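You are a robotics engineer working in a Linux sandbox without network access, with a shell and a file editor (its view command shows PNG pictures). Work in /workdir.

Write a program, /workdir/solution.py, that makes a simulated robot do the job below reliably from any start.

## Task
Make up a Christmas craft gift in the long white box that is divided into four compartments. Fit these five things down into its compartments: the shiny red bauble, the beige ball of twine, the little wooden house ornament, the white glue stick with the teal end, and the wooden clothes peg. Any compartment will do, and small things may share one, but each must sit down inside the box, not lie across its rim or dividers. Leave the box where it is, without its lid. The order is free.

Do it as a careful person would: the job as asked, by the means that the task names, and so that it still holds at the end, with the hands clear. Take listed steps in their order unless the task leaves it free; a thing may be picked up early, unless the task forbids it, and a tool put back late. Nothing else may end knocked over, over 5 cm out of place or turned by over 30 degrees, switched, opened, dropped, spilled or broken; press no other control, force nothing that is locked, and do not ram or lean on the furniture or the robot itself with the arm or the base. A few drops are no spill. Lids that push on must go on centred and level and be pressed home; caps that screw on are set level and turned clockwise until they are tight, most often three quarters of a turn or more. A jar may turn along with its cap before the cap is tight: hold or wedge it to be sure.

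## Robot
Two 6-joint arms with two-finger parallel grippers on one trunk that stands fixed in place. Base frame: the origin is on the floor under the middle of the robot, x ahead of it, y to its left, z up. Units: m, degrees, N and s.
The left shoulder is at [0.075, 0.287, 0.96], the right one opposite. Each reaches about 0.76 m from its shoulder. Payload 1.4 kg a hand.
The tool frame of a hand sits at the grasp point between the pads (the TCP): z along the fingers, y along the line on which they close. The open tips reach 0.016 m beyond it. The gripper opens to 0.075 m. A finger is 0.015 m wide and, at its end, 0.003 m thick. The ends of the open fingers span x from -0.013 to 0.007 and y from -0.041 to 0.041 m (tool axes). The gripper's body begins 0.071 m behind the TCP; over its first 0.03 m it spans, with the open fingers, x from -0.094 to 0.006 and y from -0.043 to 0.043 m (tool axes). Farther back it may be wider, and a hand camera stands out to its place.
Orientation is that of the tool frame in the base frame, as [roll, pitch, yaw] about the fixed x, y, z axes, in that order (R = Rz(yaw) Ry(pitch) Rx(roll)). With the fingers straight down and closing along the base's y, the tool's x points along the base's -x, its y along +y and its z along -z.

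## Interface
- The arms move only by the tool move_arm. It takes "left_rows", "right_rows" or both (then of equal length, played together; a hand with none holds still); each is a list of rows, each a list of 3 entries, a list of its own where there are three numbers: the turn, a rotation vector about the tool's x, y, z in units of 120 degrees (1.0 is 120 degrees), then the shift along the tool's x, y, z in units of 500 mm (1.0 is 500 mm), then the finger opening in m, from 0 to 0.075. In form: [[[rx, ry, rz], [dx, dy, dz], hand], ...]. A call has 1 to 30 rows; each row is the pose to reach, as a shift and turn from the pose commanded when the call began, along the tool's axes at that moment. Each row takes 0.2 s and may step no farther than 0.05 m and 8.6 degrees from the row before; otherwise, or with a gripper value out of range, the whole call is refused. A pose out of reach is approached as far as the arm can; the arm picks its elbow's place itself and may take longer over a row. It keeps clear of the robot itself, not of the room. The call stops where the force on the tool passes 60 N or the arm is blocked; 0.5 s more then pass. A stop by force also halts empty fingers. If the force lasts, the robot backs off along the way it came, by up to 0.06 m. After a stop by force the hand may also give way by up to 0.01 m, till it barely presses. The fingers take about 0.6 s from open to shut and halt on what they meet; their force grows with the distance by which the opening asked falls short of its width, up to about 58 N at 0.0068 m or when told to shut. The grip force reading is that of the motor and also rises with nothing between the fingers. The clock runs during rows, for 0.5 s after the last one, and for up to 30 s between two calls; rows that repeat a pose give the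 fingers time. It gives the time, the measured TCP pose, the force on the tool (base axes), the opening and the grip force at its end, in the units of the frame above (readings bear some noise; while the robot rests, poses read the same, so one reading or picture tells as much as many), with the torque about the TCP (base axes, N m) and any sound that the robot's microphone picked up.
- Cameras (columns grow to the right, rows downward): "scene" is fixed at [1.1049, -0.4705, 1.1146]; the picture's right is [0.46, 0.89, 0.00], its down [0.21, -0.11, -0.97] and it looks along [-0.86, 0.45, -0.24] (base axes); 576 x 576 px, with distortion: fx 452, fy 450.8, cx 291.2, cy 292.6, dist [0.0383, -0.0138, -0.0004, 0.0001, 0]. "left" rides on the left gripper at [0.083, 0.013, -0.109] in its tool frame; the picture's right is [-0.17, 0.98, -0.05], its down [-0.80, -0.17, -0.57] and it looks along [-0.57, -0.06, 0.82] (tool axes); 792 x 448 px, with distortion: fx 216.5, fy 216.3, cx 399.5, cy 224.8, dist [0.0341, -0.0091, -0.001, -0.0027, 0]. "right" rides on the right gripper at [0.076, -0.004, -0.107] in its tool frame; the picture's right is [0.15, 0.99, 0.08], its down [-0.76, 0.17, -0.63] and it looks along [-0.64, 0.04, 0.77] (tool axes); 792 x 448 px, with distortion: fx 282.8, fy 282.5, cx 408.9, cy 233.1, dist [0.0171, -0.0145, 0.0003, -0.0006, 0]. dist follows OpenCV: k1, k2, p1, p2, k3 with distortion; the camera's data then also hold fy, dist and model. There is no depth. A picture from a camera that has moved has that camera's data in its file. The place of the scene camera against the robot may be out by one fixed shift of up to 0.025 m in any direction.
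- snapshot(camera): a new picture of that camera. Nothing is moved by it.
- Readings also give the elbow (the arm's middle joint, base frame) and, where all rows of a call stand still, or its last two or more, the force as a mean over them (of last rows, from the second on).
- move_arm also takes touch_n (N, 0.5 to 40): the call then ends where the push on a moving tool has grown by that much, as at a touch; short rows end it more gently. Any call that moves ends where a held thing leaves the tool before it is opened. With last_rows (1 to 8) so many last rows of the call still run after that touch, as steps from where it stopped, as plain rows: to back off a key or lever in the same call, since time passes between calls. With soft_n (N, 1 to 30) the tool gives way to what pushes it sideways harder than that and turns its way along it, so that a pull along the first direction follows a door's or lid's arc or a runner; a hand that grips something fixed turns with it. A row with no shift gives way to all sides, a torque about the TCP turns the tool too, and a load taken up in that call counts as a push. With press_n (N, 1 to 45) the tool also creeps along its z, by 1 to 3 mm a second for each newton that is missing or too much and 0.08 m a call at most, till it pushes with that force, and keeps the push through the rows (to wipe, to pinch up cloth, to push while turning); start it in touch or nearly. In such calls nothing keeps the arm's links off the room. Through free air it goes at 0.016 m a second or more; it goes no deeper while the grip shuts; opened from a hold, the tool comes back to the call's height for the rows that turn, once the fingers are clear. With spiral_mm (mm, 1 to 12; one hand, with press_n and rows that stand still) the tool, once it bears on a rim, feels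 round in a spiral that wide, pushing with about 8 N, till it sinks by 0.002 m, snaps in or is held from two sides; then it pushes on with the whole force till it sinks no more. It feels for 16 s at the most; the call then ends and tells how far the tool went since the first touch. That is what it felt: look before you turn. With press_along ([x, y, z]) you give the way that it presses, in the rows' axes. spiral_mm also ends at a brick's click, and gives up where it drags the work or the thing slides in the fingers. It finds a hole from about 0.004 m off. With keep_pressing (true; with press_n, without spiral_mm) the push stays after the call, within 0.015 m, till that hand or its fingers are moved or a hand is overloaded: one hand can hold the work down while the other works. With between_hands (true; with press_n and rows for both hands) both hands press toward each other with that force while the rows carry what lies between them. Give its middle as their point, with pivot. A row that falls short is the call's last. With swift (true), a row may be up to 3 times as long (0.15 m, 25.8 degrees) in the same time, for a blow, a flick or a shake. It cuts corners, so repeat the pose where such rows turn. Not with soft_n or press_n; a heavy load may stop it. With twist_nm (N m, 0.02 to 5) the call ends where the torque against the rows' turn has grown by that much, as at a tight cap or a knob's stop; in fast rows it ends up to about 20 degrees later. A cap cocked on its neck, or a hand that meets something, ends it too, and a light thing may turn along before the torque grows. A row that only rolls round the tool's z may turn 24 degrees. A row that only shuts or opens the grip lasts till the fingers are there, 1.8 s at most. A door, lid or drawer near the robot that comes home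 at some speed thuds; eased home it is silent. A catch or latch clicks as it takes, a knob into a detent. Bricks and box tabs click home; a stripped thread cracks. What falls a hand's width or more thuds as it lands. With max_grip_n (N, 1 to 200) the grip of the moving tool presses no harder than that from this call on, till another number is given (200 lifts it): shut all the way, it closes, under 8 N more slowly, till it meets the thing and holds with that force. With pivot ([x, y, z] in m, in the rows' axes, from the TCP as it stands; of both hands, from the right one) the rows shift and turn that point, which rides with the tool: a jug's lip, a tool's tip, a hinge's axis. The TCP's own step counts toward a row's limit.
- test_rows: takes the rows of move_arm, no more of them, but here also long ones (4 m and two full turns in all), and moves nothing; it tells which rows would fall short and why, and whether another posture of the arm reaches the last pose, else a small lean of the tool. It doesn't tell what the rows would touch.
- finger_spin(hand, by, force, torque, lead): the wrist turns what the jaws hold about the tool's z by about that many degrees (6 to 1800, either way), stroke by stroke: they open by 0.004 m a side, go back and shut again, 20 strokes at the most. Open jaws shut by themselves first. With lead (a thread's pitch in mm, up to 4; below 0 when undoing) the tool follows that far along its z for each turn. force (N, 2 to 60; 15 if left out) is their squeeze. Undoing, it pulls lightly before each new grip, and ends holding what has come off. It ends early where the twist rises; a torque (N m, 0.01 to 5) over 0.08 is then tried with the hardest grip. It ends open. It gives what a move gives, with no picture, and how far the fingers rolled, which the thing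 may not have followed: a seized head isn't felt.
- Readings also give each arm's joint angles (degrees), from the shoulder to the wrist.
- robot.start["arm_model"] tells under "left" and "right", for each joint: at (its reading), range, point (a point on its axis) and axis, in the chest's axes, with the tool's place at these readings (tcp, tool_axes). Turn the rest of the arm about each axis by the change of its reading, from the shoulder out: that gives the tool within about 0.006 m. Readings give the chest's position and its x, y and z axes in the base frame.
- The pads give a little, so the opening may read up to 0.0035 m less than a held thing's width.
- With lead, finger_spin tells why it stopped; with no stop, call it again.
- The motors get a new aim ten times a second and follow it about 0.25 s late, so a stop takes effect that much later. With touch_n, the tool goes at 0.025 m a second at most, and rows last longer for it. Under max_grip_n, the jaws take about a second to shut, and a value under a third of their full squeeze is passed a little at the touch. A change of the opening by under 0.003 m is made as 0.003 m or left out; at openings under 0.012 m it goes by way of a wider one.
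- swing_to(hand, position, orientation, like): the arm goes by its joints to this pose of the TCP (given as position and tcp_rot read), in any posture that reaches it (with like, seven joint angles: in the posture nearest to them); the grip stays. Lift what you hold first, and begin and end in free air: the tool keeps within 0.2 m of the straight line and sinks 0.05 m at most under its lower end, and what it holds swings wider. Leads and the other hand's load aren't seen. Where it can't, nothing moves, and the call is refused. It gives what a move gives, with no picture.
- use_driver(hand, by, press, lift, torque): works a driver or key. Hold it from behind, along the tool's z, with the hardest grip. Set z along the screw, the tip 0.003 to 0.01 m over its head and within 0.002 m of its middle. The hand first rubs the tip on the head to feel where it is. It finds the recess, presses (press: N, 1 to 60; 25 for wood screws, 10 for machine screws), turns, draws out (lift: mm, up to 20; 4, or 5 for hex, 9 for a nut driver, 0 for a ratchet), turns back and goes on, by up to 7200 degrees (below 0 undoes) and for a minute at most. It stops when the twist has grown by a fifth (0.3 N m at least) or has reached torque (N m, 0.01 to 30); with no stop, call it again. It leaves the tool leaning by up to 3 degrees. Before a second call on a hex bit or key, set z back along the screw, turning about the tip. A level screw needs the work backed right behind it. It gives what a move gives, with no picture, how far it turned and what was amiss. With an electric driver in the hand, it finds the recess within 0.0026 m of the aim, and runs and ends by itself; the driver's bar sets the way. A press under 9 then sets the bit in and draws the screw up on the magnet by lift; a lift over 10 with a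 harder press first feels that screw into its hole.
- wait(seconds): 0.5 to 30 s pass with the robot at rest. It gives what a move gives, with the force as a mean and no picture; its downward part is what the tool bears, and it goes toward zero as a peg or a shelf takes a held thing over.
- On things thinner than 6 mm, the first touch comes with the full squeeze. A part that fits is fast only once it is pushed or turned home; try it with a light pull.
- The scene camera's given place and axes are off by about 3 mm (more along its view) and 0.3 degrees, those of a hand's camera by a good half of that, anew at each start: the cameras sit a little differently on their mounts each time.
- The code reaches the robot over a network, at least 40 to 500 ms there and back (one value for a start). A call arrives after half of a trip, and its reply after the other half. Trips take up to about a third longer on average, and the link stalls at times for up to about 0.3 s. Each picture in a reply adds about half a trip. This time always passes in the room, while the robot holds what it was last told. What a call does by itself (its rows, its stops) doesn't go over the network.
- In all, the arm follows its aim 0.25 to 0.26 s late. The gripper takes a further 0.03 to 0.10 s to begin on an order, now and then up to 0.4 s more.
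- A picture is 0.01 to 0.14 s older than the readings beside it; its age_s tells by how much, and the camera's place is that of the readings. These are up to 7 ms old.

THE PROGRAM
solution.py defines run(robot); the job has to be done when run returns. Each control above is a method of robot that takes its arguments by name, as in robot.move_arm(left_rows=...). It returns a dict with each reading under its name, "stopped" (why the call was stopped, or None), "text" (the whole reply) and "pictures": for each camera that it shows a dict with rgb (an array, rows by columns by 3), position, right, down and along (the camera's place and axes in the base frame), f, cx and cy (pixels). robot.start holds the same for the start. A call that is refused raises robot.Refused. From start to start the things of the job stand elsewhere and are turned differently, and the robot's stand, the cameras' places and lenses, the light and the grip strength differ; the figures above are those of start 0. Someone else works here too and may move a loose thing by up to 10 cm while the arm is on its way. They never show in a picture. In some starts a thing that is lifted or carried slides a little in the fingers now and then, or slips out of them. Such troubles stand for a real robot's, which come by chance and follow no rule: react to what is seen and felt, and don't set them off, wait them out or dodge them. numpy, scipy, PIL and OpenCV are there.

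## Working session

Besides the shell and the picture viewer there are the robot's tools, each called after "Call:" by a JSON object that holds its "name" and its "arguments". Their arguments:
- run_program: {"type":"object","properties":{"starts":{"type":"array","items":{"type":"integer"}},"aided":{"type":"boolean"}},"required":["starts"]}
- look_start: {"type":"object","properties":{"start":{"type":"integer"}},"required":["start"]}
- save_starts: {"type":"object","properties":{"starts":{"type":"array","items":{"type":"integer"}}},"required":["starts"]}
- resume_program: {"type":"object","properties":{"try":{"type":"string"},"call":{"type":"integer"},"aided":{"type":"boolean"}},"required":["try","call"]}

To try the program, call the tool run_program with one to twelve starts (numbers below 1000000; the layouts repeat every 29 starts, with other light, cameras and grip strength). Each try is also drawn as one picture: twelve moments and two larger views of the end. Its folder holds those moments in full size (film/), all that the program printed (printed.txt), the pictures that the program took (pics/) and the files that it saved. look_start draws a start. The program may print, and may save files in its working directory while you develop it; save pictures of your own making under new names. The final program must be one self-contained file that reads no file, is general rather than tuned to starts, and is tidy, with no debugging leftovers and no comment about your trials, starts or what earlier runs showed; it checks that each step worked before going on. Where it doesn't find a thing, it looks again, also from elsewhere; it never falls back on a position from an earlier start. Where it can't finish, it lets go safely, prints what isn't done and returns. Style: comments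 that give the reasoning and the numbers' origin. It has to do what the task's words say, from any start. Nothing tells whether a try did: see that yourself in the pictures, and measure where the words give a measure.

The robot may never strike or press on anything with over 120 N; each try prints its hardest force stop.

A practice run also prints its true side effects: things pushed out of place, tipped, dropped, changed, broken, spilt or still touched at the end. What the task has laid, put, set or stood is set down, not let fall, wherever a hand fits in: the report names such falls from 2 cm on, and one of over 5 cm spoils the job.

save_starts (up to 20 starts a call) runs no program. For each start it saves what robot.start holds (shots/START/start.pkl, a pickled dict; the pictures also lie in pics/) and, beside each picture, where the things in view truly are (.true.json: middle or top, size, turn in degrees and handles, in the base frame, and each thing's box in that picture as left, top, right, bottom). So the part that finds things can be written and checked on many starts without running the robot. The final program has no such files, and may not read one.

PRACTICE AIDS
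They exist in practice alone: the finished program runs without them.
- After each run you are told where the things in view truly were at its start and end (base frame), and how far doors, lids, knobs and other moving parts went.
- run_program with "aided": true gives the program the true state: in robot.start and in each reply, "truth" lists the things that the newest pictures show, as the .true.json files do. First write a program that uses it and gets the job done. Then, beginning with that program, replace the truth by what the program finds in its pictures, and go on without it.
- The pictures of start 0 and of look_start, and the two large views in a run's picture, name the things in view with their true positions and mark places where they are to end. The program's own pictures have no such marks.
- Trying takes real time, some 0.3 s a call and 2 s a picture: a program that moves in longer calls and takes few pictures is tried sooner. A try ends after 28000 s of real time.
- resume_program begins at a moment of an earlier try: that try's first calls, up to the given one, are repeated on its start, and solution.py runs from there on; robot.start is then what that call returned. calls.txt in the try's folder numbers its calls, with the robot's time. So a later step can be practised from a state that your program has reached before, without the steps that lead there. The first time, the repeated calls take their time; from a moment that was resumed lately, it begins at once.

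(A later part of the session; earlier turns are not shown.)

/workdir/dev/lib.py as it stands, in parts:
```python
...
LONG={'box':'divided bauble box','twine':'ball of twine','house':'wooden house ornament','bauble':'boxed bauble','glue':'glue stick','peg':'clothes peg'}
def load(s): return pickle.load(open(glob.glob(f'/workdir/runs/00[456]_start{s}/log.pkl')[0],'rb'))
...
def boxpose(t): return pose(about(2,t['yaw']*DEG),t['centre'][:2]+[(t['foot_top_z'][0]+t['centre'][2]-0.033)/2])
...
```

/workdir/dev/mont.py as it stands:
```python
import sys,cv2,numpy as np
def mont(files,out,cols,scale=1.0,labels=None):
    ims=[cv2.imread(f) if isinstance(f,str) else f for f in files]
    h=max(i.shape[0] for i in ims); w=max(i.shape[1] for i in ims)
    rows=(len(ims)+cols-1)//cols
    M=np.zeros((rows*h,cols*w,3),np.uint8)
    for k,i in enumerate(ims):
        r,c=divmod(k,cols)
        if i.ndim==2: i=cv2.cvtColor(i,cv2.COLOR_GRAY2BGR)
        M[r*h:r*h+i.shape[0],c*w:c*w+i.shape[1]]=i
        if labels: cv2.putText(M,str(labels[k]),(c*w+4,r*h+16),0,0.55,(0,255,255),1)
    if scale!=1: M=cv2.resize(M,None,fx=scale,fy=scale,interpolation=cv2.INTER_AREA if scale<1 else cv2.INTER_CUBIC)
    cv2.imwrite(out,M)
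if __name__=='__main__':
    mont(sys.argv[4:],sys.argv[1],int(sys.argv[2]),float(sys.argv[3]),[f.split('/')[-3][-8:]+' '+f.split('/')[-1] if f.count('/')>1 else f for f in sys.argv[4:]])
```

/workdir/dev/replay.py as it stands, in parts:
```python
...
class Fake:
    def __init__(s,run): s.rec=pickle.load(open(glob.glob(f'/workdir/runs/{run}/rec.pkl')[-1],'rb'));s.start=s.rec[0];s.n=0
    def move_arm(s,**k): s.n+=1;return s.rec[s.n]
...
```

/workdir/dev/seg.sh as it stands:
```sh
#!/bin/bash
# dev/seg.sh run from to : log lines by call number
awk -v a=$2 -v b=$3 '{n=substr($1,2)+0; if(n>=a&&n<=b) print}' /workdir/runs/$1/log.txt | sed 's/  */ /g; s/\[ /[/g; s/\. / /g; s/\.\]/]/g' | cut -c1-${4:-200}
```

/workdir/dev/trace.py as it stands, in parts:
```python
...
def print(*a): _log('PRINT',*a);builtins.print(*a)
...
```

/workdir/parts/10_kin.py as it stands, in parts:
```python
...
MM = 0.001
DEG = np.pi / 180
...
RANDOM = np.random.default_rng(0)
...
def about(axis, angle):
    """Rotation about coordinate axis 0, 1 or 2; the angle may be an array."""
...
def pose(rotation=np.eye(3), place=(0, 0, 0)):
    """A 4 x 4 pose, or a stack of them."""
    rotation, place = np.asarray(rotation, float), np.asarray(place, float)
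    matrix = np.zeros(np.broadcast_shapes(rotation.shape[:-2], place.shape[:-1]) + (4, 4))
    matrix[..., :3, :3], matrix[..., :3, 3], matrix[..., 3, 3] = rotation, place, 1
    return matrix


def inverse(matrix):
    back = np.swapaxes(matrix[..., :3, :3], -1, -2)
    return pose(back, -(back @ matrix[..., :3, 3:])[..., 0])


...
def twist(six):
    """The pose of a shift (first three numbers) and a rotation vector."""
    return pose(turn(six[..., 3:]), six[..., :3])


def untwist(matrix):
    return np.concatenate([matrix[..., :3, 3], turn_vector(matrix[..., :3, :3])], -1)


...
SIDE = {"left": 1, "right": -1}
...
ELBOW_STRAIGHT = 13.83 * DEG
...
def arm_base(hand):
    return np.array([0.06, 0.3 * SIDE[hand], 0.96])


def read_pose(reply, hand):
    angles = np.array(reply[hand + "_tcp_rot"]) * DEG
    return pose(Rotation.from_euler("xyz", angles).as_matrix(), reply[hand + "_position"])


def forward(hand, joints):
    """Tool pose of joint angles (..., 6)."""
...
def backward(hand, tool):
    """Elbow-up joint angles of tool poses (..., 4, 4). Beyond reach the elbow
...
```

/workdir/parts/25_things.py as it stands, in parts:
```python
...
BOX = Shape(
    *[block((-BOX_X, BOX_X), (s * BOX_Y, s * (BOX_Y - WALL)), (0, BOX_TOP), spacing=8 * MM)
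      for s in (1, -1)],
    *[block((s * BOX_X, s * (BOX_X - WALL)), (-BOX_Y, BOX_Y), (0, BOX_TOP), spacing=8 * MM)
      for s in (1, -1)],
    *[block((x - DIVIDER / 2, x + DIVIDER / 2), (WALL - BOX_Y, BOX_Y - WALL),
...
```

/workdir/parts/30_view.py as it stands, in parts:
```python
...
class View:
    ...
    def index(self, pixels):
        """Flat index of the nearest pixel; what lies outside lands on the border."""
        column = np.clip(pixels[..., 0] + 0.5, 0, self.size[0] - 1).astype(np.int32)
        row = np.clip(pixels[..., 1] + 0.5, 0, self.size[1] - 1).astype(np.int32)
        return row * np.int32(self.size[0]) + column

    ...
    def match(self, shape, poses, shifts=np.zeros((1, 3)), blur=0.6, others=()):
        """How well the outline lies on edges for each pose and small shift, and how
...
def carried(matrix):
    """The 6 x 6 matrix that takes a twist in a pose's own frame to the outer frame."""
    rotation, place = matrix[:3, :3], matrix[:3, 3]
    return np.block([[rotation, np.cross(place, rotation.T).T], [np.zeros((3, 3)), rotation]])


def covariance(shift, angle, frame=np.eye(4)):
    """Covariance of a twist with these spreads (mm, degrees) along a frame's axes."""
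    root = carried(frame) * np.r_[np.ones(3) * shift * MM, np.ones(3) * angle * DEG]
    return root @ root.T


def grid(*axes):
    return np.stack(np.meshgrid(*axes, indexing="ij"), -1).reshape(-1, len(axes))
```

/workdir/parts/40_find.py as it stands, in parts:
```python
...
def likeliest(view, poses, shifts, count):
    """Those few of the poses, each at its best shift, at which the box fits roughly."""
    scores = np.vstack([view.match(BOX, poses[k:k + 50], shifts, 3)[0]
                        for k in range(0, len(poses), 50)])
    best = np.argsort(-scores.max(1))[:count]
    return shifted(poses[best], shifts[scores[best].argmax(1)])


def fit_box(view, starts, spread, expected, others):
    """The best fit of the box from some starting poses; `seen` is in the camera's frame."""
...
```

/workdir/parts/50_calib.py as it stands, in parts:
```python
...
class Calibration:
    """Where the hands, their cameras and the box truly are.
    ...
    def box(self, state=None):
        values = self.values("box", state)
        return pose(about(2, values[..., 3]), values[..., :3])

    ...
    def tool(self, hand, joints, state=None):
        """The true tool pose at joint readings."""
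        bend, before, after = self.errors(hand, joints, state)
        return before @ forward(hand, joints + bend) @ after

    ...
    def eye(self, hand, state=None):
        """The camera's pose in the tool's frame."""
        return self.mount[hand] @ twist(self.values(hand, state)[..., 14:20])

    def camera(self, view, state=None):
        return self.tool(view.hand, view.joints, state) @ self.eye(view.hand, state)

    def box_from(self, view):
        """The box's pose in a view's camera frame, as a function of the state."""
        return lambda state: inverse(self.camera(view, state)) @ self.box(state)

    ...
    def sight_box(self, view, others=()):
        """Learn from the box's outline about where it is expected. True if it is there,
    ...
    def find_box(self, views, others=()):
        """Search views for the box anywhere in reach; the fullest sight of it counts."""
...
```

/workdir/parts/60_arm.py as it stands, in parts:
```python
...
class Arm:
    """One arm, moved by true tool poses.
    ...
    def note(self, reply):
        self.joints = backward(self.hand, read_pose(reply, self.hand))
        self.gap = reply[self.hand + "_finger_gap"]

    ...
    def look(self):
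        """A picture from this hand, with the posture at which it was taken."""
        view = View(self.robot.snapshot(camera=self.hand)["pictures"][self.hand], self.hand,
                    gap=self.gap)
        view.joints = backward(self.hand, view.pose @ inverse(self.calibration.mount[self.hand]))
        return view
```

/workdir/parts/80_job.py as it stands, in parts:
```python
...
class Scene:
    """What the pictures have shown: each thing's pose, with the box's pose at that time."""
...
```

```bash
cd /workdir && dev/seg.sh 011_start11 225 285 220 | grep -v ' mv \|PLAN'
```

```text
[225 464s] pic 225 right tilt 37 cant 18 lean 33
[225 464s] in hand pic 225 0.77 seen 0.68 moved [-0.9 0.1 1.6] [0.5 1.5 -0 ]
[225 464s] box in pic 225 False 0.05 seen 0.33 [601.5 -39.2 761.7] -55.4
[228 470s] pic 228 right tilt 1 cant -0 lean -0
[228 470s] in hand pic 228 0.86 seen 0.60 moved [3.5 0.1 -5.7] [0.5 -1.8 0.3]
[230 472s] pic 230 right tilt 6 cant -1 lean 5
[230 472s] in hand pic 230 0.78 seen 0.64 moved [-0.2 -0.1 -0.1] [1.1 0.2 -0.6]
[232 475s] pic 232 right tilt 4 cant 2 lean 3
[232 475s] in hand pic 232 0.79 seen 0.65 moved [-0.1 -0.1 -0.1] [-0.4 -1.4 0.4]
[232 475s] box in pic 232 True 0.59 seen 0.35 [600.9 -39 761.7] -55.3
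[232 475s] box in pic 230 True 0.49 seen 0.63 [601 -39.1 761.7] -55.4
[232 475s] box in pic 228 True 0.54 seen 0.35 [600.9 -39.1 761.7] -55.3
[232 475s] revise 1s R3 risk 1.1 pick tilt 13 cant -4 lean 12 sk[0 -5] grasp [-7.1 -0 1 ] place tilt 41 cant 17 lean 38 spot [103.5 23.2 38.2] rpy[4 23 -112] room 2 -0
[237 483s] lower (0.022,) miss [-1.3 0.1 -2.5]
[239 484s] pic 239 right tilt 41 cant 17 lean 38
[239 484s] in hand pic 239 0.79 seen 0.69 moved [-2.3 -0.1 3.6] [-0.6 0.4 -0.2]
[239 484s] box in pic 239 False 0.10 seen 0.31 [600.9 -39.1 761.7] -55.3
[242 490s] pic 242 right tilt 1 cant -0 lean -0
[242 490s] in hand pic 242 0.83 seen 0.64 moved [2.7 0.2 -3.7] [0.4 -0.5 -0.2]
[244 492s] pic 244 right tilt 5 cant -1 lean 5
[244 492s] in hand pic 244 0.81 seen 0.65 moved [-0.5 -0.1 0.2] [0 -1.1 0.2]
[246 494s] pic 246 right tilt 5 cant 2 lean 4
[246 494s] in hand pic 246 0.70 seen 0.64 moved [0.4 -0 -0.6] [-0.2 1 -0.7]
[246 494s] box in pic 246 True 0.55 seen 0.31 [600.5 -39.1 761.7] -55.3
[246 494s] box in pic 244 True 0.49 seen 0.61 [600.6 -39.1 761.7] -55.3
[246 494s] box in pic 242 True 0.55 seen 0.34 [600.5 -39.1 761.7] -55.3
[246 494s] revise 0s R3 risk 1.1 pick tilt 13 cant -5 lean 12 sk[0 -5] grasp [-6.8 -0.1 0.5] place tilt 41 cant 17 lean 37 spot [103.5 23.2 38.2] rpy[4 23 -112] room 2 -0
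[249 499s] lower (0.022,) miss [0.4 2.3 4.6]
[251 500s] pic 251 right tilt 41 cant 18 lean 38
[251 500s] in hand pic 251 0.82 seen 0.67 moved [-2.1 -0.1 3.6] [0.2 -0.9 1.4]
[251 500s] box in pic 251 False 0.03 seen 0.29 [600.5 -39.1 761.7] -55.3
[254 507s] pic 254 right tilt 1 cant -0 lean -0
[254 507s] in hand pic 254 0.84 seen 0.62 moved [2.3 0.2 -3.4] [-0.6 -0.8 0.2]
[256 509s] pic 256 right tilt 5 cant -1 lean 5
[256 509s] in hand pic 256 0.77 seen 0.62 moved [-0.7 -0.1 0.4] [-0 0.4 0.8]
[258 511s] pic 258 right tilt 4 cant 2 lean 3
[258 511s] in hand pic 258 0.70 seen 0.62 moved [0.4 0 -0.4] [-0.4 0.4 0.5]
[258 511s] box in pic 258 True 0.53 seen 0.34 [600.3 -39 761.7] -55.3
[258 511s] box in pic 256 True 0.49 seen 0.61 [600.3 -39.1 761.7] -55.3
[258 511s] box in pic 254 True 0.58 seen 0.34 [600.3 -39.1 761.7] -55.3
[258 511s] revise 1s R3 risk 1.1 pick tilt 12 cant -6 lean 11 sk[0 -0] grasp [-6.9 -0 0.8] place tilt 39 cant 14 lean 37 spot [105.3 12.9 37.1] rpy[5 22 -116] room 1 1
[262 519s] lower (0.022,) miss [1.9 0.1 7 ]
[265 521s] pic 265 right tilt 41 cant 15 lean 38
[265 521s] in hand pic 265 0.81 seen 0.65 moved [-1.7 -0.1 2.8] [-0.3 -3.3 -0.5]
[265 521s] box in pic 265 False -0.03 seen 0.29 [600.3 -39.1 761.7] -55.3
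[268 527s] pic 268 right tilt 1 cant -0 lean -0
[268 527s] in hand pic 268 0.80 seen 0.62 moved [2.1 0.2 -2.9] [0.2 2.3 0.2]
[270 529s] pic 270 right tilt 5 cant -1 lean 5
[270 529s] in hand pic 270 0.72 seen 0.64 moved [-0.6 -0.1 0.5] [-0.6 0 0.4]
[272 531s] pic 272 right tilt 4 cant 2 lean 3
[272 531s] in hand pic 272 0.65 seen 0.62 moved [0.3 0.1 -0.6] [-0.8 -2.5 0.5]
[272 531s] box in pic 272 True 0.59 seen 0.36 [600.2 -39.1 761.8] -55.3
[272 531s] box in pic 270 True 0.49 seen 0.61 [600.2 -39.1 761.7] -55.3
[272 531s] box in pic 268 True 0.55 seen 0.35 [600.2 -39.1 761.8] -55.3
[272 531s] revise 1s R3 risk 1.2 pick tilt 10 cant -8 lean 7 sk[-0 -3] grasp [-6.9 0.1 0.6] place tilt 41 cant 15 lean 38 spot [103 23.3 40 ] rpy[6 28 -112] room 2 0
[276 539s] lower (0.022,) miss [0.2 -0 5.5]
[277 539s] pic 277 right tilt 42 cant 17 lean 39
[277 539s] in hand pic 277 0.90 seen 0.65 moved [-2.6 -0.4 4.4] [-0.3 3.6 0.1]
[277 539s] box in pic 277 False -0.08 seen 0.29 [600.2 -39.1 761.8] -55.3
[280 545s] pic 280 right tilt 1 cant -0 lean -0
[280 545s] in hand pic 280 0.78 seen 0.62 moved [2.9 0.4 -4.3] [-0.3 1.3 0.2]
[282 547s] pic 282 right tilt 6 cant -1 lean 6
[282 547s] in hand pic 282 0.68 seen 0.62 moved [-0.5 -0 0.4] [0.7 0.5 -0.3]
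[284 549s] pic 284 right tilt 4 cant 2 lean 3
[284 549s] in hand pic 284 0.64 seen 0.62 moved [0.1 -0 -0.4] [-0.2 -3.6 0.4]
[284 549s] box in pic 284 True 0.55 seen 0.32 [600.2 -39.1 761.8] -55.3
[284 549s] box in pic 282 True 0.49 seen 0.63 [600.3 -39.2 761.7] -55.3
[284 549s] box in pic 280 True 0.55 seen 0.34 [600.2 -39.2 761.7] -55.3
[284 549s] revise 1s R3 risk 1.1 pick tilt 12 cant -8 lean 9 sk[-16 -4] grasp [-7 0.1 0.7] place tilt 39 cant 14 lean 37 spot [105.1 14 36.9] rpy[4 25 -116] room 1 0
[284 549s] PRINT The red bauble: it could not be lined up with its compartment.
```

```bash
cd /workdir && ls runs/011_start11 | head -30; python dev/mont.py /tmp/m.png 1 0.9 runs/011_start11/b251.jpg runs/011_start11/b277.jpg
```

```text
b002.jpg
b004.jpg
b009.jpg
b011.jpg
b013.jpg
b015.jpg
b022.jpg
b051.jpg
b054.jpg
b061.jpg
b073.jpg
b078.jpg
b096.jpg
b098.jpg
b100.jpg
b103.jpg
b109.jpg
b126.jpg
b133.jpg
b148.jpg
b150.jpg
b152.jpg
b155.jpg
b157.jpg
b159.jpg
b162.jpg
b164.jpg
b166.jpg
b169.jpg
b171.jpg
```

View /tmp/m.png

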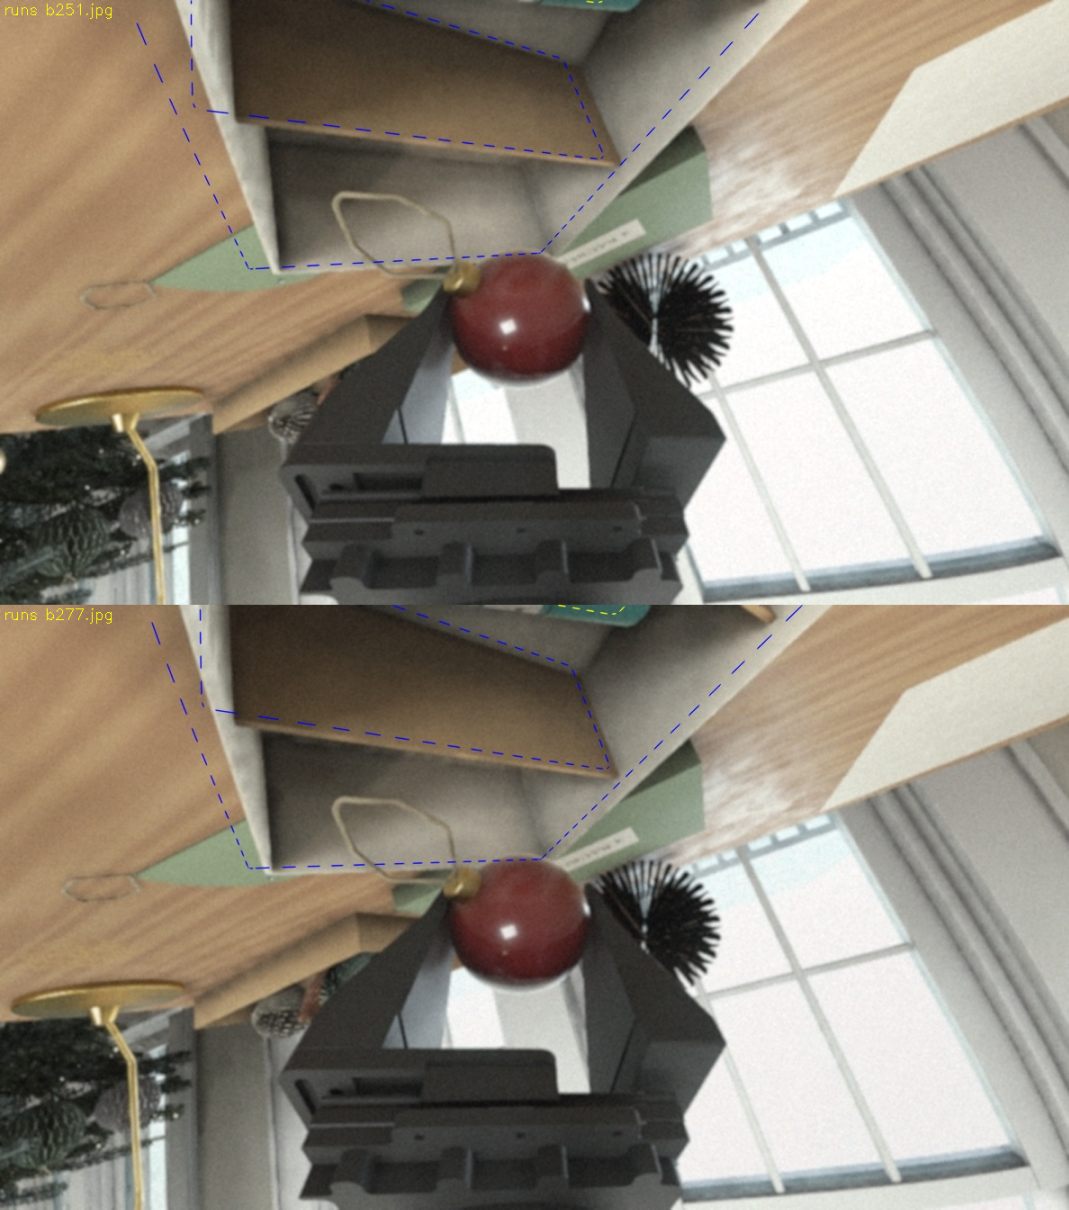

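```bash
cd /workdir && cat dev/lib.py; cat dev/armerr2.py | head -70
```

```text
import os; os.environ["OMP_NUM_THREADS"]=os.environ["OPENBLAS_NUM_THREADS"]="1"
import sys,glob,pickle,time,os
sys.path.insert(0,'/workdir/dev')
for _f in sorted(glob.glob('/workdir/parts/*.py')): exec(compile(open(_f).read(),_f,'exec'))
from mont import mont
np.set_printoptions(precision=2,suppress=True,linewidth=200)
cv2.setNumThreads(1)
LONG={'box':'divided bauble box','twine':'ball of twine','house':'wooden house ornament','bauble':'boxed bauble','glue':'glue stick','peg':'clothes peg'}
def load(s): return pickle.load(open(glob.glob(f'/workdir/runs/00[456]_start{s}/log.pkl')[0],'rb'))
def readp(r,h): return pose(Rotation.from_euler('xyz',r[h+'_tcp_rot'],degrees=True).as_matrix(),r[h+'_position'])
def boxpose(t): return pose(about(2,t['yaw']*DEG),t['centre'][:2]+[(t['foot_top_z'][0]+t['centre'][2]-0.033)/2])
def draw(view,items,scale=1,crop=None,mask=False):
    im=view.rgb[...,::-1].copy()
    if mask: im[view.usable==0]//=2
    o=np.zeros(2)
    if crop is not None:
        c,r=crop; o=np.round(np.array(c)-r); im=cv2.warpAffine(im,np.float32([[1,0,-o[0]],[0,1,-o[1]]]),(2*r,2*r))
    im=cv2.resize(im,None,fx=scale,fy=scale,interpolation=cv2.INTER_CUBIC)
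    for sh,T,col in items:
        _,P,px,st=view.outline(sh,T[None])
        for p,s,z in zip(px,st,P[:,2]):
            if z<0.02: continue
            a=((p-s*.25-o+.5)*scale-.5)*16; b=((p+s*.25-o+.5)*scale-.5)*16
            if abs(a).max()<1e6: cv2.line(im,tuple(int(x) for x in a),tuple(int(x) for x in b),col,1,cv2.LINE_AA,4)
    return im
def cview(s,i,d,_c={}):
    if not _c:_c['c']=pickle.load(open('/workdir/dev/cams.pkl','rb'));_c['b']=pickle.load(open('/workdir/dev/boxfit.pkl','rb'))
    v=View(d['log'][i]['pic']);v.pose=_c['c'][s][i];v.usable=_c['b'][s][i][4].copy();return v
def tru(d,i,n):
    for j in list(range(i,-1,-1)):
        for t in d['log'][j]['truth']:
            if t['name']==LONG[n]: return t
    return d['truth'][LONG[n]]
TH=dict(bauble=BAUBLE,twine=TWINE,glue=GLUE,house=HOUSE,peg=PEG)
def tpose2(t,n,z):
    T=pose(about(2,(t['yaw']+dict(glue=90,house=-30).get(n,0))*DEG),t['centre'][:2]+[z])
    return T@pose(place=(dict(bauble=-0.023,house=-0.002).get(n,0),0,0))@TH[n].rests[0][0]
from lib import *
from scipy.optimize import minimize
R=pickle.load(open('dev/boxfit.pkl','rb'))
def jac(h,q):
    T=forward(h,q); return untwist(inverse(T)@forward(h,q+1e-5*np.eye(6))).T/1e-5
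G=[]
for s in range(14):
    d=load(s);B=boxpose(d['truth'][LONG['box']])
    for h in SIDE:
        g=[]
        for l,r in zip(d['log'],R[s]):
            if l['h']!=h or r[1]<0.3 or r[0]/r[1]<0.45: continue
            T=readp(l['move'],h);Tt=B@inverse(r[2])@T;q=backward(h,T);J=jac(h,q)
            A=carried(inverse(T)@r[2]); C=A@np.linalg.inv(r[3]+1e-3*np.eye(6))@A.T
            a=np.sin([q[1],q[1]+q[2]-ELBOW_STRAIGHT,q[1]+q[2]+q[3]]); tau=np.array([0,a@[1,.6,.15],a@[0,.6,.15],a[2],0,0])
            W=carried(inverse(T)@pose(place=arm_base(h)))
            F=dict(j1=J[:,:1],j2=J[:,1:2],j3=J[:,2:3],j4=J[:,3:4],j5=J[:,4:5],j6=J[:,5:],tp=np.eye(6)[:,:3],tr=np.eye(6)[:,3:],bp=W[:,:3],br=W[:,3:],sag=J*tau,gain=J*(q-[0,.5,1.4,1,0,0]),lag=J*(l['cmd']-q)/DEG)
            g.append((untwist(inverse(T)@Tt),C,F,T,l['tag'],s,h))
        G.append(g)
keys=list(G[0][0][2]); un=dict(tp=MM,bp=MM)
def K(g,p):
    F=np.vstack([np.hstack([x[2][k]*v*un.get(k,DEG) for k,v in zip(keys,p)]) for x in g]); M=F@F.T
    for i,x in enumerate(g): M[6*i:6*i+6,6*i:6*i+6]+=x[1]*p[-3]**2+np.diag([(p[-2]*MM)**2]*3+[(p[-1]*DEG)**2]*3)
    return M
def nll(lp):
    t=0
    for g in G:
        M=K(g,np.exp(lp));y=np.concatenate([x[0] for x in g]); t+=y@np.linalg.solve(M,y)+np.linalg.slogdet(M)[1]
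    return t
p=np.array([1,1,1,1,2,2,2,.3,3,.5,1,.2,.1,1.5,1,.15])
for g in G:
    while True:
        M=np.linalg.inv(K(g,p));y=np.concatenate([x[0] for x in g]);a=M@y
        z=[a[6*i:6*i+6]@np.linalg.solve(M[6*i:6*i+6,6*i:6*i+6],a[6*i:6*i+6]) for i in range(len(g))]
        i=int(np.argmax(z))
        if z[i]<14: break
        print('drop',g[i][4:],round(z[i])); g.pop(i)
p=np.exp(minimize(nll,np.log([1,1,1,1,2,2,3,.3,3,.3,.5,.2,.1,1,.5,.1]),method='L-BFGS-B').x)
print(dict(zip(keys+['meas','np','nr'],p.round(2).tolist())))
E=[]
for g in G:
    M=K(g,p);y=np.concatenate([x[0] for x in g]); tr=np.repeat([x[4]=='survey' for x in g],6)
    for i,x in enumerate(g):
        if x[4] in('survey','again'): continue
        e=x[0]-M[6*i:6*i+6][:,tr]@np.linalg.solve(M[tr][:,tr],y[tr]); Rm=x[3][:3,:3]
        E.append(np.r_[Rm@e[:3]/MM,Rm@e[3:]/DEG,x[4]=='box'])
E=np.array(E)
for b in(0,1): e=E[E[:,6]==b,:6]; print(len(e),'mean',e.mean(0),'sd',e.std(0),'max',abs(e).max(0))
Y=np.array([np.r_[x[3][:3,:3]@x[0][:3]/MM,x[3][:3,:3]@x[0][3:]/DEG] for g in G for x in g]);print('raw',Y.mean(0),Y.std(0),abs(Y).max(0))
```

```bash
cd /workdir && grep -h "box in pic" runs/011_start*/log.txt | awk '{print $7}' | sort | uniq -c; for s in 1 2 3 4 5 6 7 11; do echo start $s; grep "box in pic.*False" runs/011_start$s/log.txt | awk '{printf "%s(%s,%s) ", $6,$8,$10}'; echo; done
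```

```text
    141 False
     66 None
    425 True
start 1
240(0.07,0.26) 247(0.27,0.87) 
start 2

start 3
188(0.13,0.26) 
start 4

start 5
82(0.00,0.54) 84(-0.01,0.57) 86(-0.01,0.89) 93(0.01,0.96) 91(0.00,1.00) 89(0.01,0.81) 100(-0.01,0.91) 98(0.01,0.94) 96(-0.00,0.70) 107(0.00,0.99) 105(-0.01,0.40) 103(-0.00,0.34) 114(0.00,0.56) 112(0.00,0.42) 110(0.01,0.63) 121(-0.02,0.71) 119(0.01,0.59) 128(0.01,0.89) 126(0.02,0.90) 124(-0.01,0.77) 131(0.02,0.40) 151(0.01,0.71) 158(0.01,0.88) 156(-0.01,1.00) 154(0.01,0.87) 179(-0.03,0.45) 206(-0.03,0.45) 229(0.00,0.71) 236(0.01,0.88) 234(-0.01,1.00) 232(0.00,0.88) 261(-0.03,0.46) 264(0.05,0.87) 266(0.01,0.52) 268(-0.02,0.41) 275(0.01,0.96) 273(0.01,1.00) 271(0.02,0.81) 282(-0.02,0.94) 280(0.00,0.92) 278(-0.03,0.70) 289(0.00,0.98) 287(-0.00,0.40) 285(-0.01,0.32) 296(0.00,0.56) 294(0.00,0.42) 292(0.00,0.63) 303(-0.01,0.71) 301(0.03,0.59) 310(0.01,0.91) 308(-0.02,0.86) 306(-0.00,0.77) 317(-0.02,0.38) 328(-0.00,0.76) 331(0.01,0.30) 333(0.00,0.88) 342(0.02,0.96) 340(0.01,1.00) 338(0.01,0.81) 349(-0.03,0.94) 347(-0.01,0.94) 345(0.01,0.75) 356(-0.00,0.98) 354(-0.02,0.39) 352(-0.00,0.32) 363(0.00,0.51) 361(-0.00,0.41) 359(-0.00,0.64) 370(-0.03,0.71) 368(0.02,0.59) 377(0.02,0.92) 375(0.01,0.86) 373(-0.00,0.78) 380(0.00,0.24) 404(-0.00,0.53) 411(0.01,0.86) 409(0.00,1.00) 407(0.02,0.90) 427(0.01,0.40) 429(-0.02,0.24) 452(-0.01,0.52) 459(0.02,0.86) 457(0.01,1.00) 455(0.01,0.90) 475(-0.01,0.40) 477(0.01,0.23) 497(-0.01,0.55) 504(0.01,0.87) 502(0.01,1.00) 500(0.02,0.90) 521(0.00,0.39) 523(0.02,0.30) 547(0.01,0.52) 554(0.02,0.87) 552(0.01,1.00) 550(0.01,0.90) 572(0.00,0.40) 574(0.01,0.28) 579(0.01,0.39) 581(0.01,0.27) 603(0.02,0.55) 610(0.01,0.85) 608(0.02,1.00) 606(0.01,0.90) 627(0.01,0.37) 
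start 6

start 7

start 11
225(0.05,0.33) 239(0.10,0.31) 251(0.03,0.29) 265(-0.03,0.29) 277(-0.08,0.29) 324(0.08,0.29) 340(-0.08,0.30) 353(0.06,0.32) 365(-0.07,0.34) 379(-0.04,0.34) 392(-0.04,0.34) 444(0.05,0.34) 460(-0.04,0.29) 474(-0.10,0.31) 485(-0.02,0.32) 497(-0.08,0.29) 510(-0.03,0.30) 560(0.04,0.34) 571(-0.06,0.28) 582(-0.06,0.30) 595(-0.04,0.30) 651(0.11,0.29) 662(-0.04,0.27) 673(-0.08,0.27) 687(-0.05,0.27) 701(-0.07,0.32) 715(-0.06,0.27) 762(0.04,0.31) 775(-0.01,0.30) 788(-0.05,0.29) 802(-0.07,0.31) 817(-0.03,0.28) 832(0.06,0.30) 
```

```bash
cd /workdir && cat > dev/armdata.py <<'E'
from replay import *
run=sys.argv[1];upto=int(sys.argv[2]) if len(sys.argv)>2 else 10**9
R=Fake(run);cal=Calibration(R.start);sc=Scene(cal);A={h:Arm(R,h,cal) for h in SIDE};own=[];D=[];k=0;prev={}
truth={t['name']:t for t in R.start['truth']}
for n,r in enumerate(R.rec[1:upto+1],1):
    if 'left_position' in r:
        for h,a in A.items():
            q=a.joints;a.note(r)
            if abs(q-a.joints).max()>.3*DEG: prev[h]=q
        last=r
        continue
    h=list(r['pictures'])[0];R.n=n-1;v=sc.look(A[h],fingers=k<6);v.n=n;k+=1
    truth.update({t['name']:t for t in r.get('truth',[])});v.tb=truth[LONG['box']];v.prev=prev[h];v.last=last
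    todo=[v]
    if k<=6:
        own.append(v);todo=[]
        if len(own)==3: cal.find_box(own[::-1]);todo=own;own=[]
    for v in todo:
        v.pose,box=cal.camera(v),cal.box()
        if v.match(BOX,box[None])[1]<.2: continue
        doubt=2*cal.doubt(cal.box_from(v))+covariance(np.array([1,1,0]),.2)
        wide=doubt+covariance(6,1.5,inverse(box)@cal.tool(v.hand,v.joints))
        best=fit_box(v,box[None],wide,box,())
        if best.clarity<.45:
            poses=box@twist(RANDOM.multivariate_normal(np.zeros(6),wide/2,300))
            st=likeliest(v,poses,grid(*[np.arange(-3,4)*5*MM]*2,[0]),6)
            best=max(best,fit_box(v,st,wide,box,()),key=lambda f:f.score)
        T=cal.tool(v.hand,v.joints);e=untwist(inverse(T)@box@inverse(best.seen)@inverse(cal.eye(v.hand)))
        print(run[4:],v.n,v.hand[0],f'{best.clarity:.2f} {best.score:.2f}','q',(v.joints/DEG).round(),'err',(e[:3]/MM).round(1),(e[3:]/DEG).round(1),f'gap {v.gap/MM:.0f}',flush=True)
        D.append(dict(n=v.n,h=v.hand,q=v.joints,prev=v.prev,fit=tuple(best),tb=v.tb,mount=cal.mount[v.hand],gap=v.gap,last=v.last))
        if k>6: cal.sight_box(v)
pickle.dump(dict(D=D,eye={h:cal.eye(h) for h in SIDE}),open(f'/workdir/dev/arm_{run}.pkl','wb'))
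E
(for s in "11 400" "5 75" 1 2; do python dev/armdata.py 011_start$s; done > /tmp/a1.txt 2>&1 &  for s in 3 4 6 7; do python dev/armdata.py 011_start$s; done > /tmp/a2.txt 2>&1; wait); grep start11 /tmp/a1.txt | sed 's/  */ /g; s/\. / /g' | awk 'NR<45 || /^start11 (32|34|35|36)/'; python - <<'E'
import pickle
print(pickle.load(open('/workdir/dev/arm_011_start11.pkl','rb'))['D'][3]['tb'])
E
```

```text
start11 2 l 0.47 0.16 q [-10 12 83 86 0 -0.] err [-4 2.7 1.5] [0.5 0.3 0.3] gap 75
start11 4 l 0.53 0.39 q [-9 38 49 87 0 6.] err [-0.7 0.4 0.7] [0.2 0.2 0 ] gap 75
start11 6 l 0.54 0.42 q [-31 36 53 86 1 -31.] err [0.3 0 0.7] [-0 -0.2 0 ] gap 75
start11 9 r 0.52 0.20 q [10 12 83 86 -1 0.] err [0.8 0 0.4] [-0.2 -0.1 0.1] gap 75
start11 11 r 0.53 0.44 q [ 9 39 47 86 -0 -6.] err [ 1.9 2.7 -0.4] [ 0.4 -0.3 0.3] gap 75
start11 13 r 0.50 0.38 q [32 37 52 87 -1 31.] err [-1 -2.8 -2.4] [-0.3 0.4 -0.3] gap 75
start11 15 r 0.54 0.41 q [32 19 99 49 7 34.] err [0.9 3.5 1.7] [ 0.1 -0.4 0.2] gap 75
start11 22 r 0.54 0.19 q [ 28 34 104 29 6 32.] err [-0.4 1.6 -0.5] [ 0.3 -0.2 0.1] gap 33
start11 27 r 0.58 0.18 q [ 28 36 106 26 6 31.] err [-0.7 0.1 -2.2] [ 0.5 0.4 -0.3] gap 11
start11 51 r 0.52 0.23 q [28 38 64 76 -0 2.] err [-0.2 -0.7 0.5] [0.2 0.2 0.4] gap 75
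start11 54 l 0.58 0.45 q [-54 60 29 80 -12 -55.] err [12.1 -5.1 -3.7] [0 0 0.7] gap 75
start11 61 l 0.53 0.23 q [-51 70 37 64 -12 -52.] err [-3.1 6.8 -5 ] [1.7 2.1 0.3] gap 34
start11 66 l 0.59 0.23 q [-51 72 36 62 -12 -52.] err [-0.6 1.5 -0.4] [ 0.2 0.1 -0 ] gap 11
start11 73 l 0.57 0.53 q [-29 66 31 68 -7 -55.] err [-0.7 0.4 0.7] [ 0.1 -0.1 0.1] gap 11
start11 78 l 0.54 0.50 q [-26 66 30 68 2 -58.] err [ 2.3 -1.4 0.5] [ 0.1 -0.1 0.2] gap 11
start11 96 l 0.59 0.37 q [-29 59 31 62 1 0.] err [ 4.3 2.7 -0.3] [-0 0.1 -0.3] gap 75
start11 98 l 0.53 0.41 q [-33 61 26 68 -1 47.] err [ 2.2 0.5 -0 ] [ 0.1 -0.2 -0.3] gap 75
start11 100 l 0.53 0.38 q [-26 57 34 63 2 -46.] err [ 2.4 -1.2 -0.4] [ 0 -0.2 0.2] gap 75
start11 103 r 0.51 0.44 q [ 0 20 101 32 -4 -6.] err [-0.2 -2.3 -0.2] [-0 -0.1 -0.3] gap 75
start11 109 r 0.44 0.28 q [ 2 43 87 23 -3 -5.] err [-0.4 -0.2 1.3] [-0.2 -0.1 -0.3] gap 45
start11 118 r 0.53 0.24 q [ 2 46 91 16 -3 -5.] err [-11.5 8.8 19.1] [-0.9 -2.7 0.7] gap 24
start11 126 r 0.50 0.43 q [21 70 25 52 -7 3.] err [11.1 -5.3 -1.2] [0.2 0.4 0.8] gap 24
start11 133 r 0.50 0.42 q [ 22 69 29 51 -10 -21.] err [-0.4 -2.2 -0.5] [ 0.1 -0.1 0 ] gap 24
start11 148 r 0.49 0.21 q [23 62 26 51 0 3.] err [-1.1 -4.7 0.8] [ 0.6 -0.2 1 ] gap 75
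start11 150 r 0.48 0.23 q [20 62 26 55 -2 50.] err [ 2.9 0.3 -0.1] [-0.2 -0.6 -0.3] gap 75
start11 152 r 0.49 0.38 q [ 27 59 31 51 2 -44.] err [-1 -1.7 0.1] [-0.1 -0.3 0 ] gap 75
start11 155 l 0.52 0.16 q [-10 13 84 85 0 1.] err [-20.6 11.4 1.9] [1.2 2.1 0.6] gap 75
start11 157 l 0.52 0.38 q [-9 38 49 87 -0 6.] err [ 0.6 -2.7 0.3] [ 0.2 0.2 -0.3] gap 75
start11 159 l 0.53 0.42 q [-31 37 52 86 1 -30.] err [-0.3 -0.1 -0.6] [ 0 -0 -0.3] gap 75
start11 162 r 0.53 0.26 q [12 12 83 83 -0 4.] err [-3.1 2.8 -1.7] [-0.3 -0 -0.8] gap 75
start11 164 r 0.54 0.46 q [10 40 46 86 -0 -2.] err [-4.5 5.5 -3 ] [ 0.5 0.4 -0.5] gap 75
start11 166 r 0.49 0.36 q [33 39 48 86 -1 34.] err [-2.9 -7.1 -3.1] [-0.2 0.7 -0.5] gap 75
start11 169 l 0.57 0.49 q [17 27 68 76 -1 8.] err [ 2.8 -1.5 -0.7] [0.1 0.2 0.5] gap 75
start11 171 l 0.54 0.42 q [-8 48 38 74 0 -8.] err [-1.9 1.4 1.7] [0.4 0.2 0 ] gap 75
start11 173 l 0.50 0.49 q [-34 52 31 81 1 6.] err [-1.1 -1.8 0.3] [-0.1 -0.1 0 ] gap 75
start11 176 r 0.50 0.45 q [-17 24 71 73 1 -5.] err [-2.1 0.1 -1 ] [0.3 0.1 0.3] gap 75
start11 178 r 0.51 0.47 q [ 9 43 45 69 -0 12.] err [-2.3 -0.6 -0.7] [-0.1 -0 0.1] gap 75
start11 180 r 0.52 0.50 q [35 55 23 83 -0 -2.] err [5.8 0.8 2.3] [0.6 0.5 0.7] gap 75
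start11 183 l 0.52 0.25 q [ 28 6 100 75 -1 -1.] err [-6.4 -2.6 2.2] [ 0.2 0.7 -0.1] gap 75
start11 185 l 0.54 0.19 q [-39 16 87 77 1 21.] err [3.8 0.7 2.7] [ 0.2 -0.9 -0.1] gap 75
start11 187 l 0.50 0.36 q [-24 35 60 81 0 46.] err [ 1.1 -1 0.6] [ 0.4 -0.6 -0.3] gap 75
start11 190 r 0.48 0.36 q [-28 5 101 72 1 3.] err [-0.6 4.8 -4.4] [-0 -0.3 -0 ] gap 75
start11 192 r 0.56 0.38 q [ 40 16 87 75 -1 -18.] err [-2 -0.7 -3.8] [ 0.1 0.1 -0.4] gap 75
start11 194 r 0.53 0.46 q [ 25 34 61 78 -0 -43.] err [-1.2 -2 -1.3] [-0 -0.2 -0.7] gap 75
start11 324 r 0.49 0.16 q [19 68 30 43 17 50.] err [ 0.2 -5.5 0.4] [-0.5 -0.2 0.1] gap 54
start11 327 r 0.49 0.22 q [11 12 83 84 -0 3.] err [-0.2 0.6 0.2] [ 0.1 -0.2 -0 ] gap 54
start11 329 r 0.38 0.32 q [10 40 45 86 -0 -3.] err [-3.9 -3.5 0.4] [-0.5 -0.1 -0.6] gap 54
start11 340 r 0.47 0.16 q [19 67 30 45 19 53.] err [ 2.8 -3.8 0.4] [-0.8 -0.1 -0.1] gap 54
start11 343 r 0.49 0.22 q [10 12 82 85 -0 3.] err [-0.6 0.6 0.3] [ 0.1 0 -0.1] gap 54
start11 345 r 0.41 0.34 q [ 9 39 46 86 -0 -3.] err [-3 -2.8 -0.6] [-0.1 0.3 -0.7] gap 54
start11 347 r 0.33 0.23 q [32 37 50 86 -1 34.] err [-3.3 -0.5 1.5] [-0.3 0 -0.2] gap 54
start11 353 r 0.51 0.18 q [19 66 30 46 18 44.] err [ 1.1 -3.8 0.8] [-0 0 0.1] gap 54
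start11 356 r 0.49 0.22 q [11 12 82 84 0 4.] err [-0.9 0.4 -0.6] [ 0.1 0.2 -0.1] gap 54
start11 358 r 0.41 0.34 q [10 39 47 86 0 -3.] err [-1.6 -1.1 -1.3] [ 0 0.2 -0.4] gap 54
start11 360 r 0.32 0.23 q [32 38 49 86 -1 35.] err [-3.4 -2.9 0.3] [-0.7 0.2 -0.3] gap 54
start11 365 r 0.51 0.20 q [20 68 28 47 18 38.] err [ 2.9 -2.9 0.2] [-0 0.2 0 ] gap 54
start11 368 r 0.50 0.22 q [10 11 85 82 0 3.] err [-1.6 -0.9 -0.5] [-0.1 0.1 -0.2] gap 54
{'name': 'divided bauble box', 'centre': [0.608, -0.039, 0.786], 'size': [0.27, 0.13, 0.066], 'yaw': 123.0, 'tilt': 0, 'foot_top_z': [0.753, 0.819]}
```

```bash
cd /workdir && cat > dev/armerr3.py <<'E'
from lib import *
from scipy.optimize import minimize
def jac(h,q):
    T=forward(h,q); return untwist(inverse(T)@forward(h,q+1e-5*np.eye(6))).T/1e-5
W_=float(sys.argv[1]) if len(sys.argv)>1 else .3
G=[]
for f in sorted(glob.glob('dev/arm_0*.pkl')):
    d=pickle.load(open(f,'rb'));run=f[8:-4]
    cache=f'/tmp/q_{run}.pkl'
    if not os.path.exists(cache):
        rec=pickle.load(open(f'runs/{run}/rec.pkl','rb'));pickle.dump([{h:backward(h,read_pose(r,h)) for h in SIDE} if 'left_position' in r else None for r in rec],open(cache,'wb'))
    Q=pickle.load(open(cache,'rb'));S={h:np.zeros(6) for h in SIDE};last=Q[0];H=[]
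    for q in Q:
        if q:
            for h in SIDE: S[h]=np.clip(S[h]+(q[h]-last[h])/(W_*DEG),-1,1)
            last=q
        H.append(dict(S))
    g=[];seg=-1;lt=None
    for x in d['D']:
        score,clar,seen,known=x['fit'];h=x['h'];q=x['q']
        if clar<.45 or score<.15: continue
        key=(tuple(x['tb']['centre']),x['tb']['yaw'])
        if key!=lt: seg+=1;lt=key
        T=forward(h,q);J=jac(h,q);B=boxpose(x['tb']);cam=T@d['eye'][h]
        if (cam@seen)[:3,0]@B[:3,0]<0: B=B@pose(about(2,np.pi))
        Tt=B@inverse(seen)@inverse(d['eye'][h])
        A=carried(d['eye'][h]@seen); C=A@np.linalg.inv(known+1e-3*np.eye(6))@A.T
        a=np.sin([q[1],q[1]+q[2]-ELBOW_STRAIGHT,q[1]+q[2]+q[3]]); tau=np.array([0,a@[1,.6,.15],a@[0,.6,.15],a[2],.5*np.sin(q[4])*np.cos(q[1:4].sum()),0])
        W=carried(inverse(T)@pose(place=arm_base(h)));s=H[x['n']][h]
        F={f'j{k+1}':J[:,k:k+1] for k in range(6)}
        F.update(tp=np.eye(6)[:,:3],tr=np.eye(6)[:,3:],bp=W[:,:3],br=W[:,3:],sagA=(J*tau)[:,:3],sagW=(J*tau)[:,3:],gain=J*(q-[0,.7,1.1,1.1,0,0]))
        F.update({f'play{k+1}':J[:,k:k+1]*s[k] for k in range(6)})
        F.update(ecc2=np.hstack([J*np.sin(2*q),J*np.cos(2*q)]),ecc4=np.hstack([J*np.sin(4*q),J*np.cos(4*q)]))
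        g.append(dict(y=untwist(inverse(T)@Tt),C=C,F=F,T=T,h=h,n=x['n'],run=run,seg=seg,box=A[:,[0,1,2,5]]*[.5*MM,.5*MM,.3*MM,.4*DEG],J=J,s=s,q=q))
    G.append(g)
keys=list(G[0][0]['F']); un=dict(tp=MM,bp=MM)
def prep(g):
    same=np.kron(np.equal.outer(*[[x['h']=='left' for x in g]]*2),np.ones((6,6)));Ks=[]
    for k in keys: F=np.vstack([x['F'][k] for x in g])*un.get(k,DEG);Ks.append(F@F.T*same)
    from scipy.linalg import block_diag as bd
    Ks+=[bd(*[x['C'] for x in g]),bd(*[np.diag([MM**2]*3+[0]*3)]*len(g)),bd(*[np.diag([0]*3+[DEG**2]*3)]*len(g))]+[bd(*[np.outer(x['J'][:,k],x['J'][:,k])*DEG**2 for x in g]) for k in range(6)]
    F=np.vstack([x['box'] for x in g]);return np.array(Ks),F@F.T*np.kron(np.equal.outer(*[[x['seg'] for x in g]]*2),np.ones((6,6))),np.concatenate([x['y'] for x in g])
names=keys+['meas','np','nr']+[f'w{k+1}' for k in range(6)]
p=np.array([.3,.4,.4,2,1.5,2.5,1,.2,7,.5,.4,1.3,.3]+[.2]*6+[.1,.05,1.4,.5,.08]+[.1]*6)
for g in G:
    while True:
        Ks,K0,y=prep(g);M=np.linalg.inv(np.tensordot(p**2,Ks,1)+K0);a=M@y
        z=[a[6*i:6*i+6]@np.linalg.solve(M[6*i:6*i+6,6*i:6*i+6],a[6*i:6*i+6]) for i in range(len(g))];i=int(np.argmax(z))
        if z[i]<20: break
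        print('drop',g[i]['run'],g[i]['n'],round(z[i])); g.pop(i)
P=[prep(g) for g in G]
def nll(lp):
    t=0;gr=0;v=np.exp(2*lp)
    for Ks,K0,y in P:
        M=np.tensordot(v,Ks,1)+K0;I=np.linalg.inv(M);a=I@y;t+=y@a+np.linalg.slogdet(M)[1];gr=gr+2*v*np.tensordot(Ks,I-np.outer(a,a),2)
    return t,gr
r=minimize(nll,np.log(p),jac=True,method='L-BFGS-B',bounds=[(-6,3)]*len(p));p=np.exp(r.x)
print(W_,round(r.fun),sum(map(len,G)),dict(zip(names,p.round(2).tolist())))
for g,(Ks,K0,y) in zip(G,P):
    a=np.linalg.solve(np.tensordot(p**2,Ks,1)+K0,y).reshape(-1,6)
    for h in SIDE:
        est=lambda k:p[keys.index(k)]**2*DEG*sum(x['F'][k].T@b for x,b in zip(g,a) if x['h']==h)
        print(g[0]['run'][4:],h[0],'play',np.concatenate([est(f'play{k+1}') for k in range(6)]),'sag',est('sagA')[1:],est('sagW')[:2],'gain',est('gain'))
E
python dev/armerr3.py .3
```

```text
drop 011_start1 33 50
drop 011_start1 219 36
drop 011_start1 214 55
drop 011_start1 35 33
drop 011_start1 3 24
drop 011_start11 118 617
drop 011_start11 61 145
drop 011_start11 340 35
drop 011_start11 155 34
drop 011_start11 324 31
drop 011_start11 220 25
drop 011_start4 103 74
drop 011_start4 275 30
drop 011_start6 199 21
drop 011_start7 116 22
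0.3 -17888 275 {'j1': 0.01, 'j2': 0.88, 'j3': 0.8, 'j4': 2.34, 'j5': 1.4, 'j6': 2.36, 'tp': 1.08, 'tr': 0.08, 'bp': 5.68, 'br': 0.76, 'sagA': 0.36, 'sagW': 1.19, 'gain': 0.19, 'play1': 0.11, 'play2': 0.03, 'play3': 0.0, 'play4': 0.04, 'play5': 0.03, 'play6': 0.02, 'ecc2': 0.0, 'ecc4': 0.06, 'meas': 1.26, 'np': 0.55, 'nr': 0.04, 'w1': 0.08, 'w2': 0.04, 'w3': 0.0, 'w4': 0.06, 'w5': 0.0, 'w6': 0.0}
start1 l play [-0.06 -0.01  0.   -0.01 -0.02 -0.  ] sag [0.17 0.  ] [0.52 1.22] gain [-0.03  0.06 -0.02 -0.1  -0.08 -0.14]
start1 r play [-0.12 -0.01  0.    0.   -0.02 -0.  ] sag [0.28 0.05] [1.11 0.61] gain [-0.01  0.15 -0.09  0.04 -0.04 -0.04]
start11 l play [-0.1  -0.01 -0.   -0.02 -0.01  0.  ] sag [0.09 0.04] [0.84 0.95] gain [-0.1  -0.01 -0.15 -0.03 -0.05 -0.2 ]
start11 r play [-0.13 -0.02  0.    0.06 -0.05  0.01] sag [ 0.09 -0.19] [0.8 0.4] gain [-0.34 -0.02 -0.48 -0.17  0.02  0.04]
start2 l play [-0.09  0.   -0.   -0.    0.01 -0.  ] sag [0.19 0.02] [0.49 0.2 ] gain [-0.14  0.03 -0.02 -0.03 -0.01 -0.09]
start2 r play [-0.11 -0.    0.   -0.01  0.03 -0.01] sag [0.32 0.24] [0.29 0.92] gain [ 0.13  0.08 -0.05 -0.19 -0.05 -0.07]
start3 l play [-0.12 -0.01  0.   -0.02 -0.02  0.01] sag [ 0.22 -0.02] [0.53 0.23] gain [ 0.04  0.04 -0.11 -0.17 -0.01 -0.06]
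start3 r play [-0.1  -0.    0.   -0.01 -0.   -0.  ] sag [0.18 0.02] [0.53 0.14] gain [-0.01  0.03 -0.08  0.   -0.01 -0.09]
start4 l play [-0.08 -0.01  0.   -0.   -0.02  0.  ] sag [0.2  0.08] [1.04 1.33] gain [ 0.05  0.06 -0.13  0.02 -0.07 -0.03]
start4 r play [-0.11 -0.03  0.   -0.02 -0.01  0.  ] sag [0.08 0.05] [0.65 1.13] gain [ 0.11  0.07 -0.29 -0.2  -0.07  0.01]
start5 l play [-0.05 -0.   -0.   -0.03 -0.03 -0.  ] sag [0.29 0.04] [2.89 0.18] gain [-0.04  0.   -0.16 -0.   -0.01 -0.13]
start5 r play [-0.07 -0.    0.   -0.    0.   -0.  ] sag [0.3  0.09] [-0.39  0.6 ] gain [ 0.05  0.06 -0.17 -0.11 -0.03 -0.1 ]
start6 l play [-0.09 -0.02 -0.   -0.04 -0.02 -0.  ] sag [0.58 0.25] [0.53 1.43] gain [ 0.09  0.19 -0.3   0.06 -0.12 -0.08]
start6 r play [-0.1  -0.01 -0.    0.   -0.01  0.01] sag [0.25 0.13] [0.6 1.6] gain [ 0.   -0.05 -0.1  -0.32 -0.08 -0.11]
start7 l play [-0.11 -0.03  0.   -0.06 -0.01 -0.  ] sag [ 0.2  -0.03] [0.82 1.29] gain [-0.17 -0.   -0.17 -0.02 -0.08 -0.15]
start7 r play [-0.14 -0.04 -0.    0.    0.   -0.  ] sag [0.32 0.12] [0.48 0.72] gain [-0.02  0.03 -0.18 -0.25 -0.02  0.01]
```

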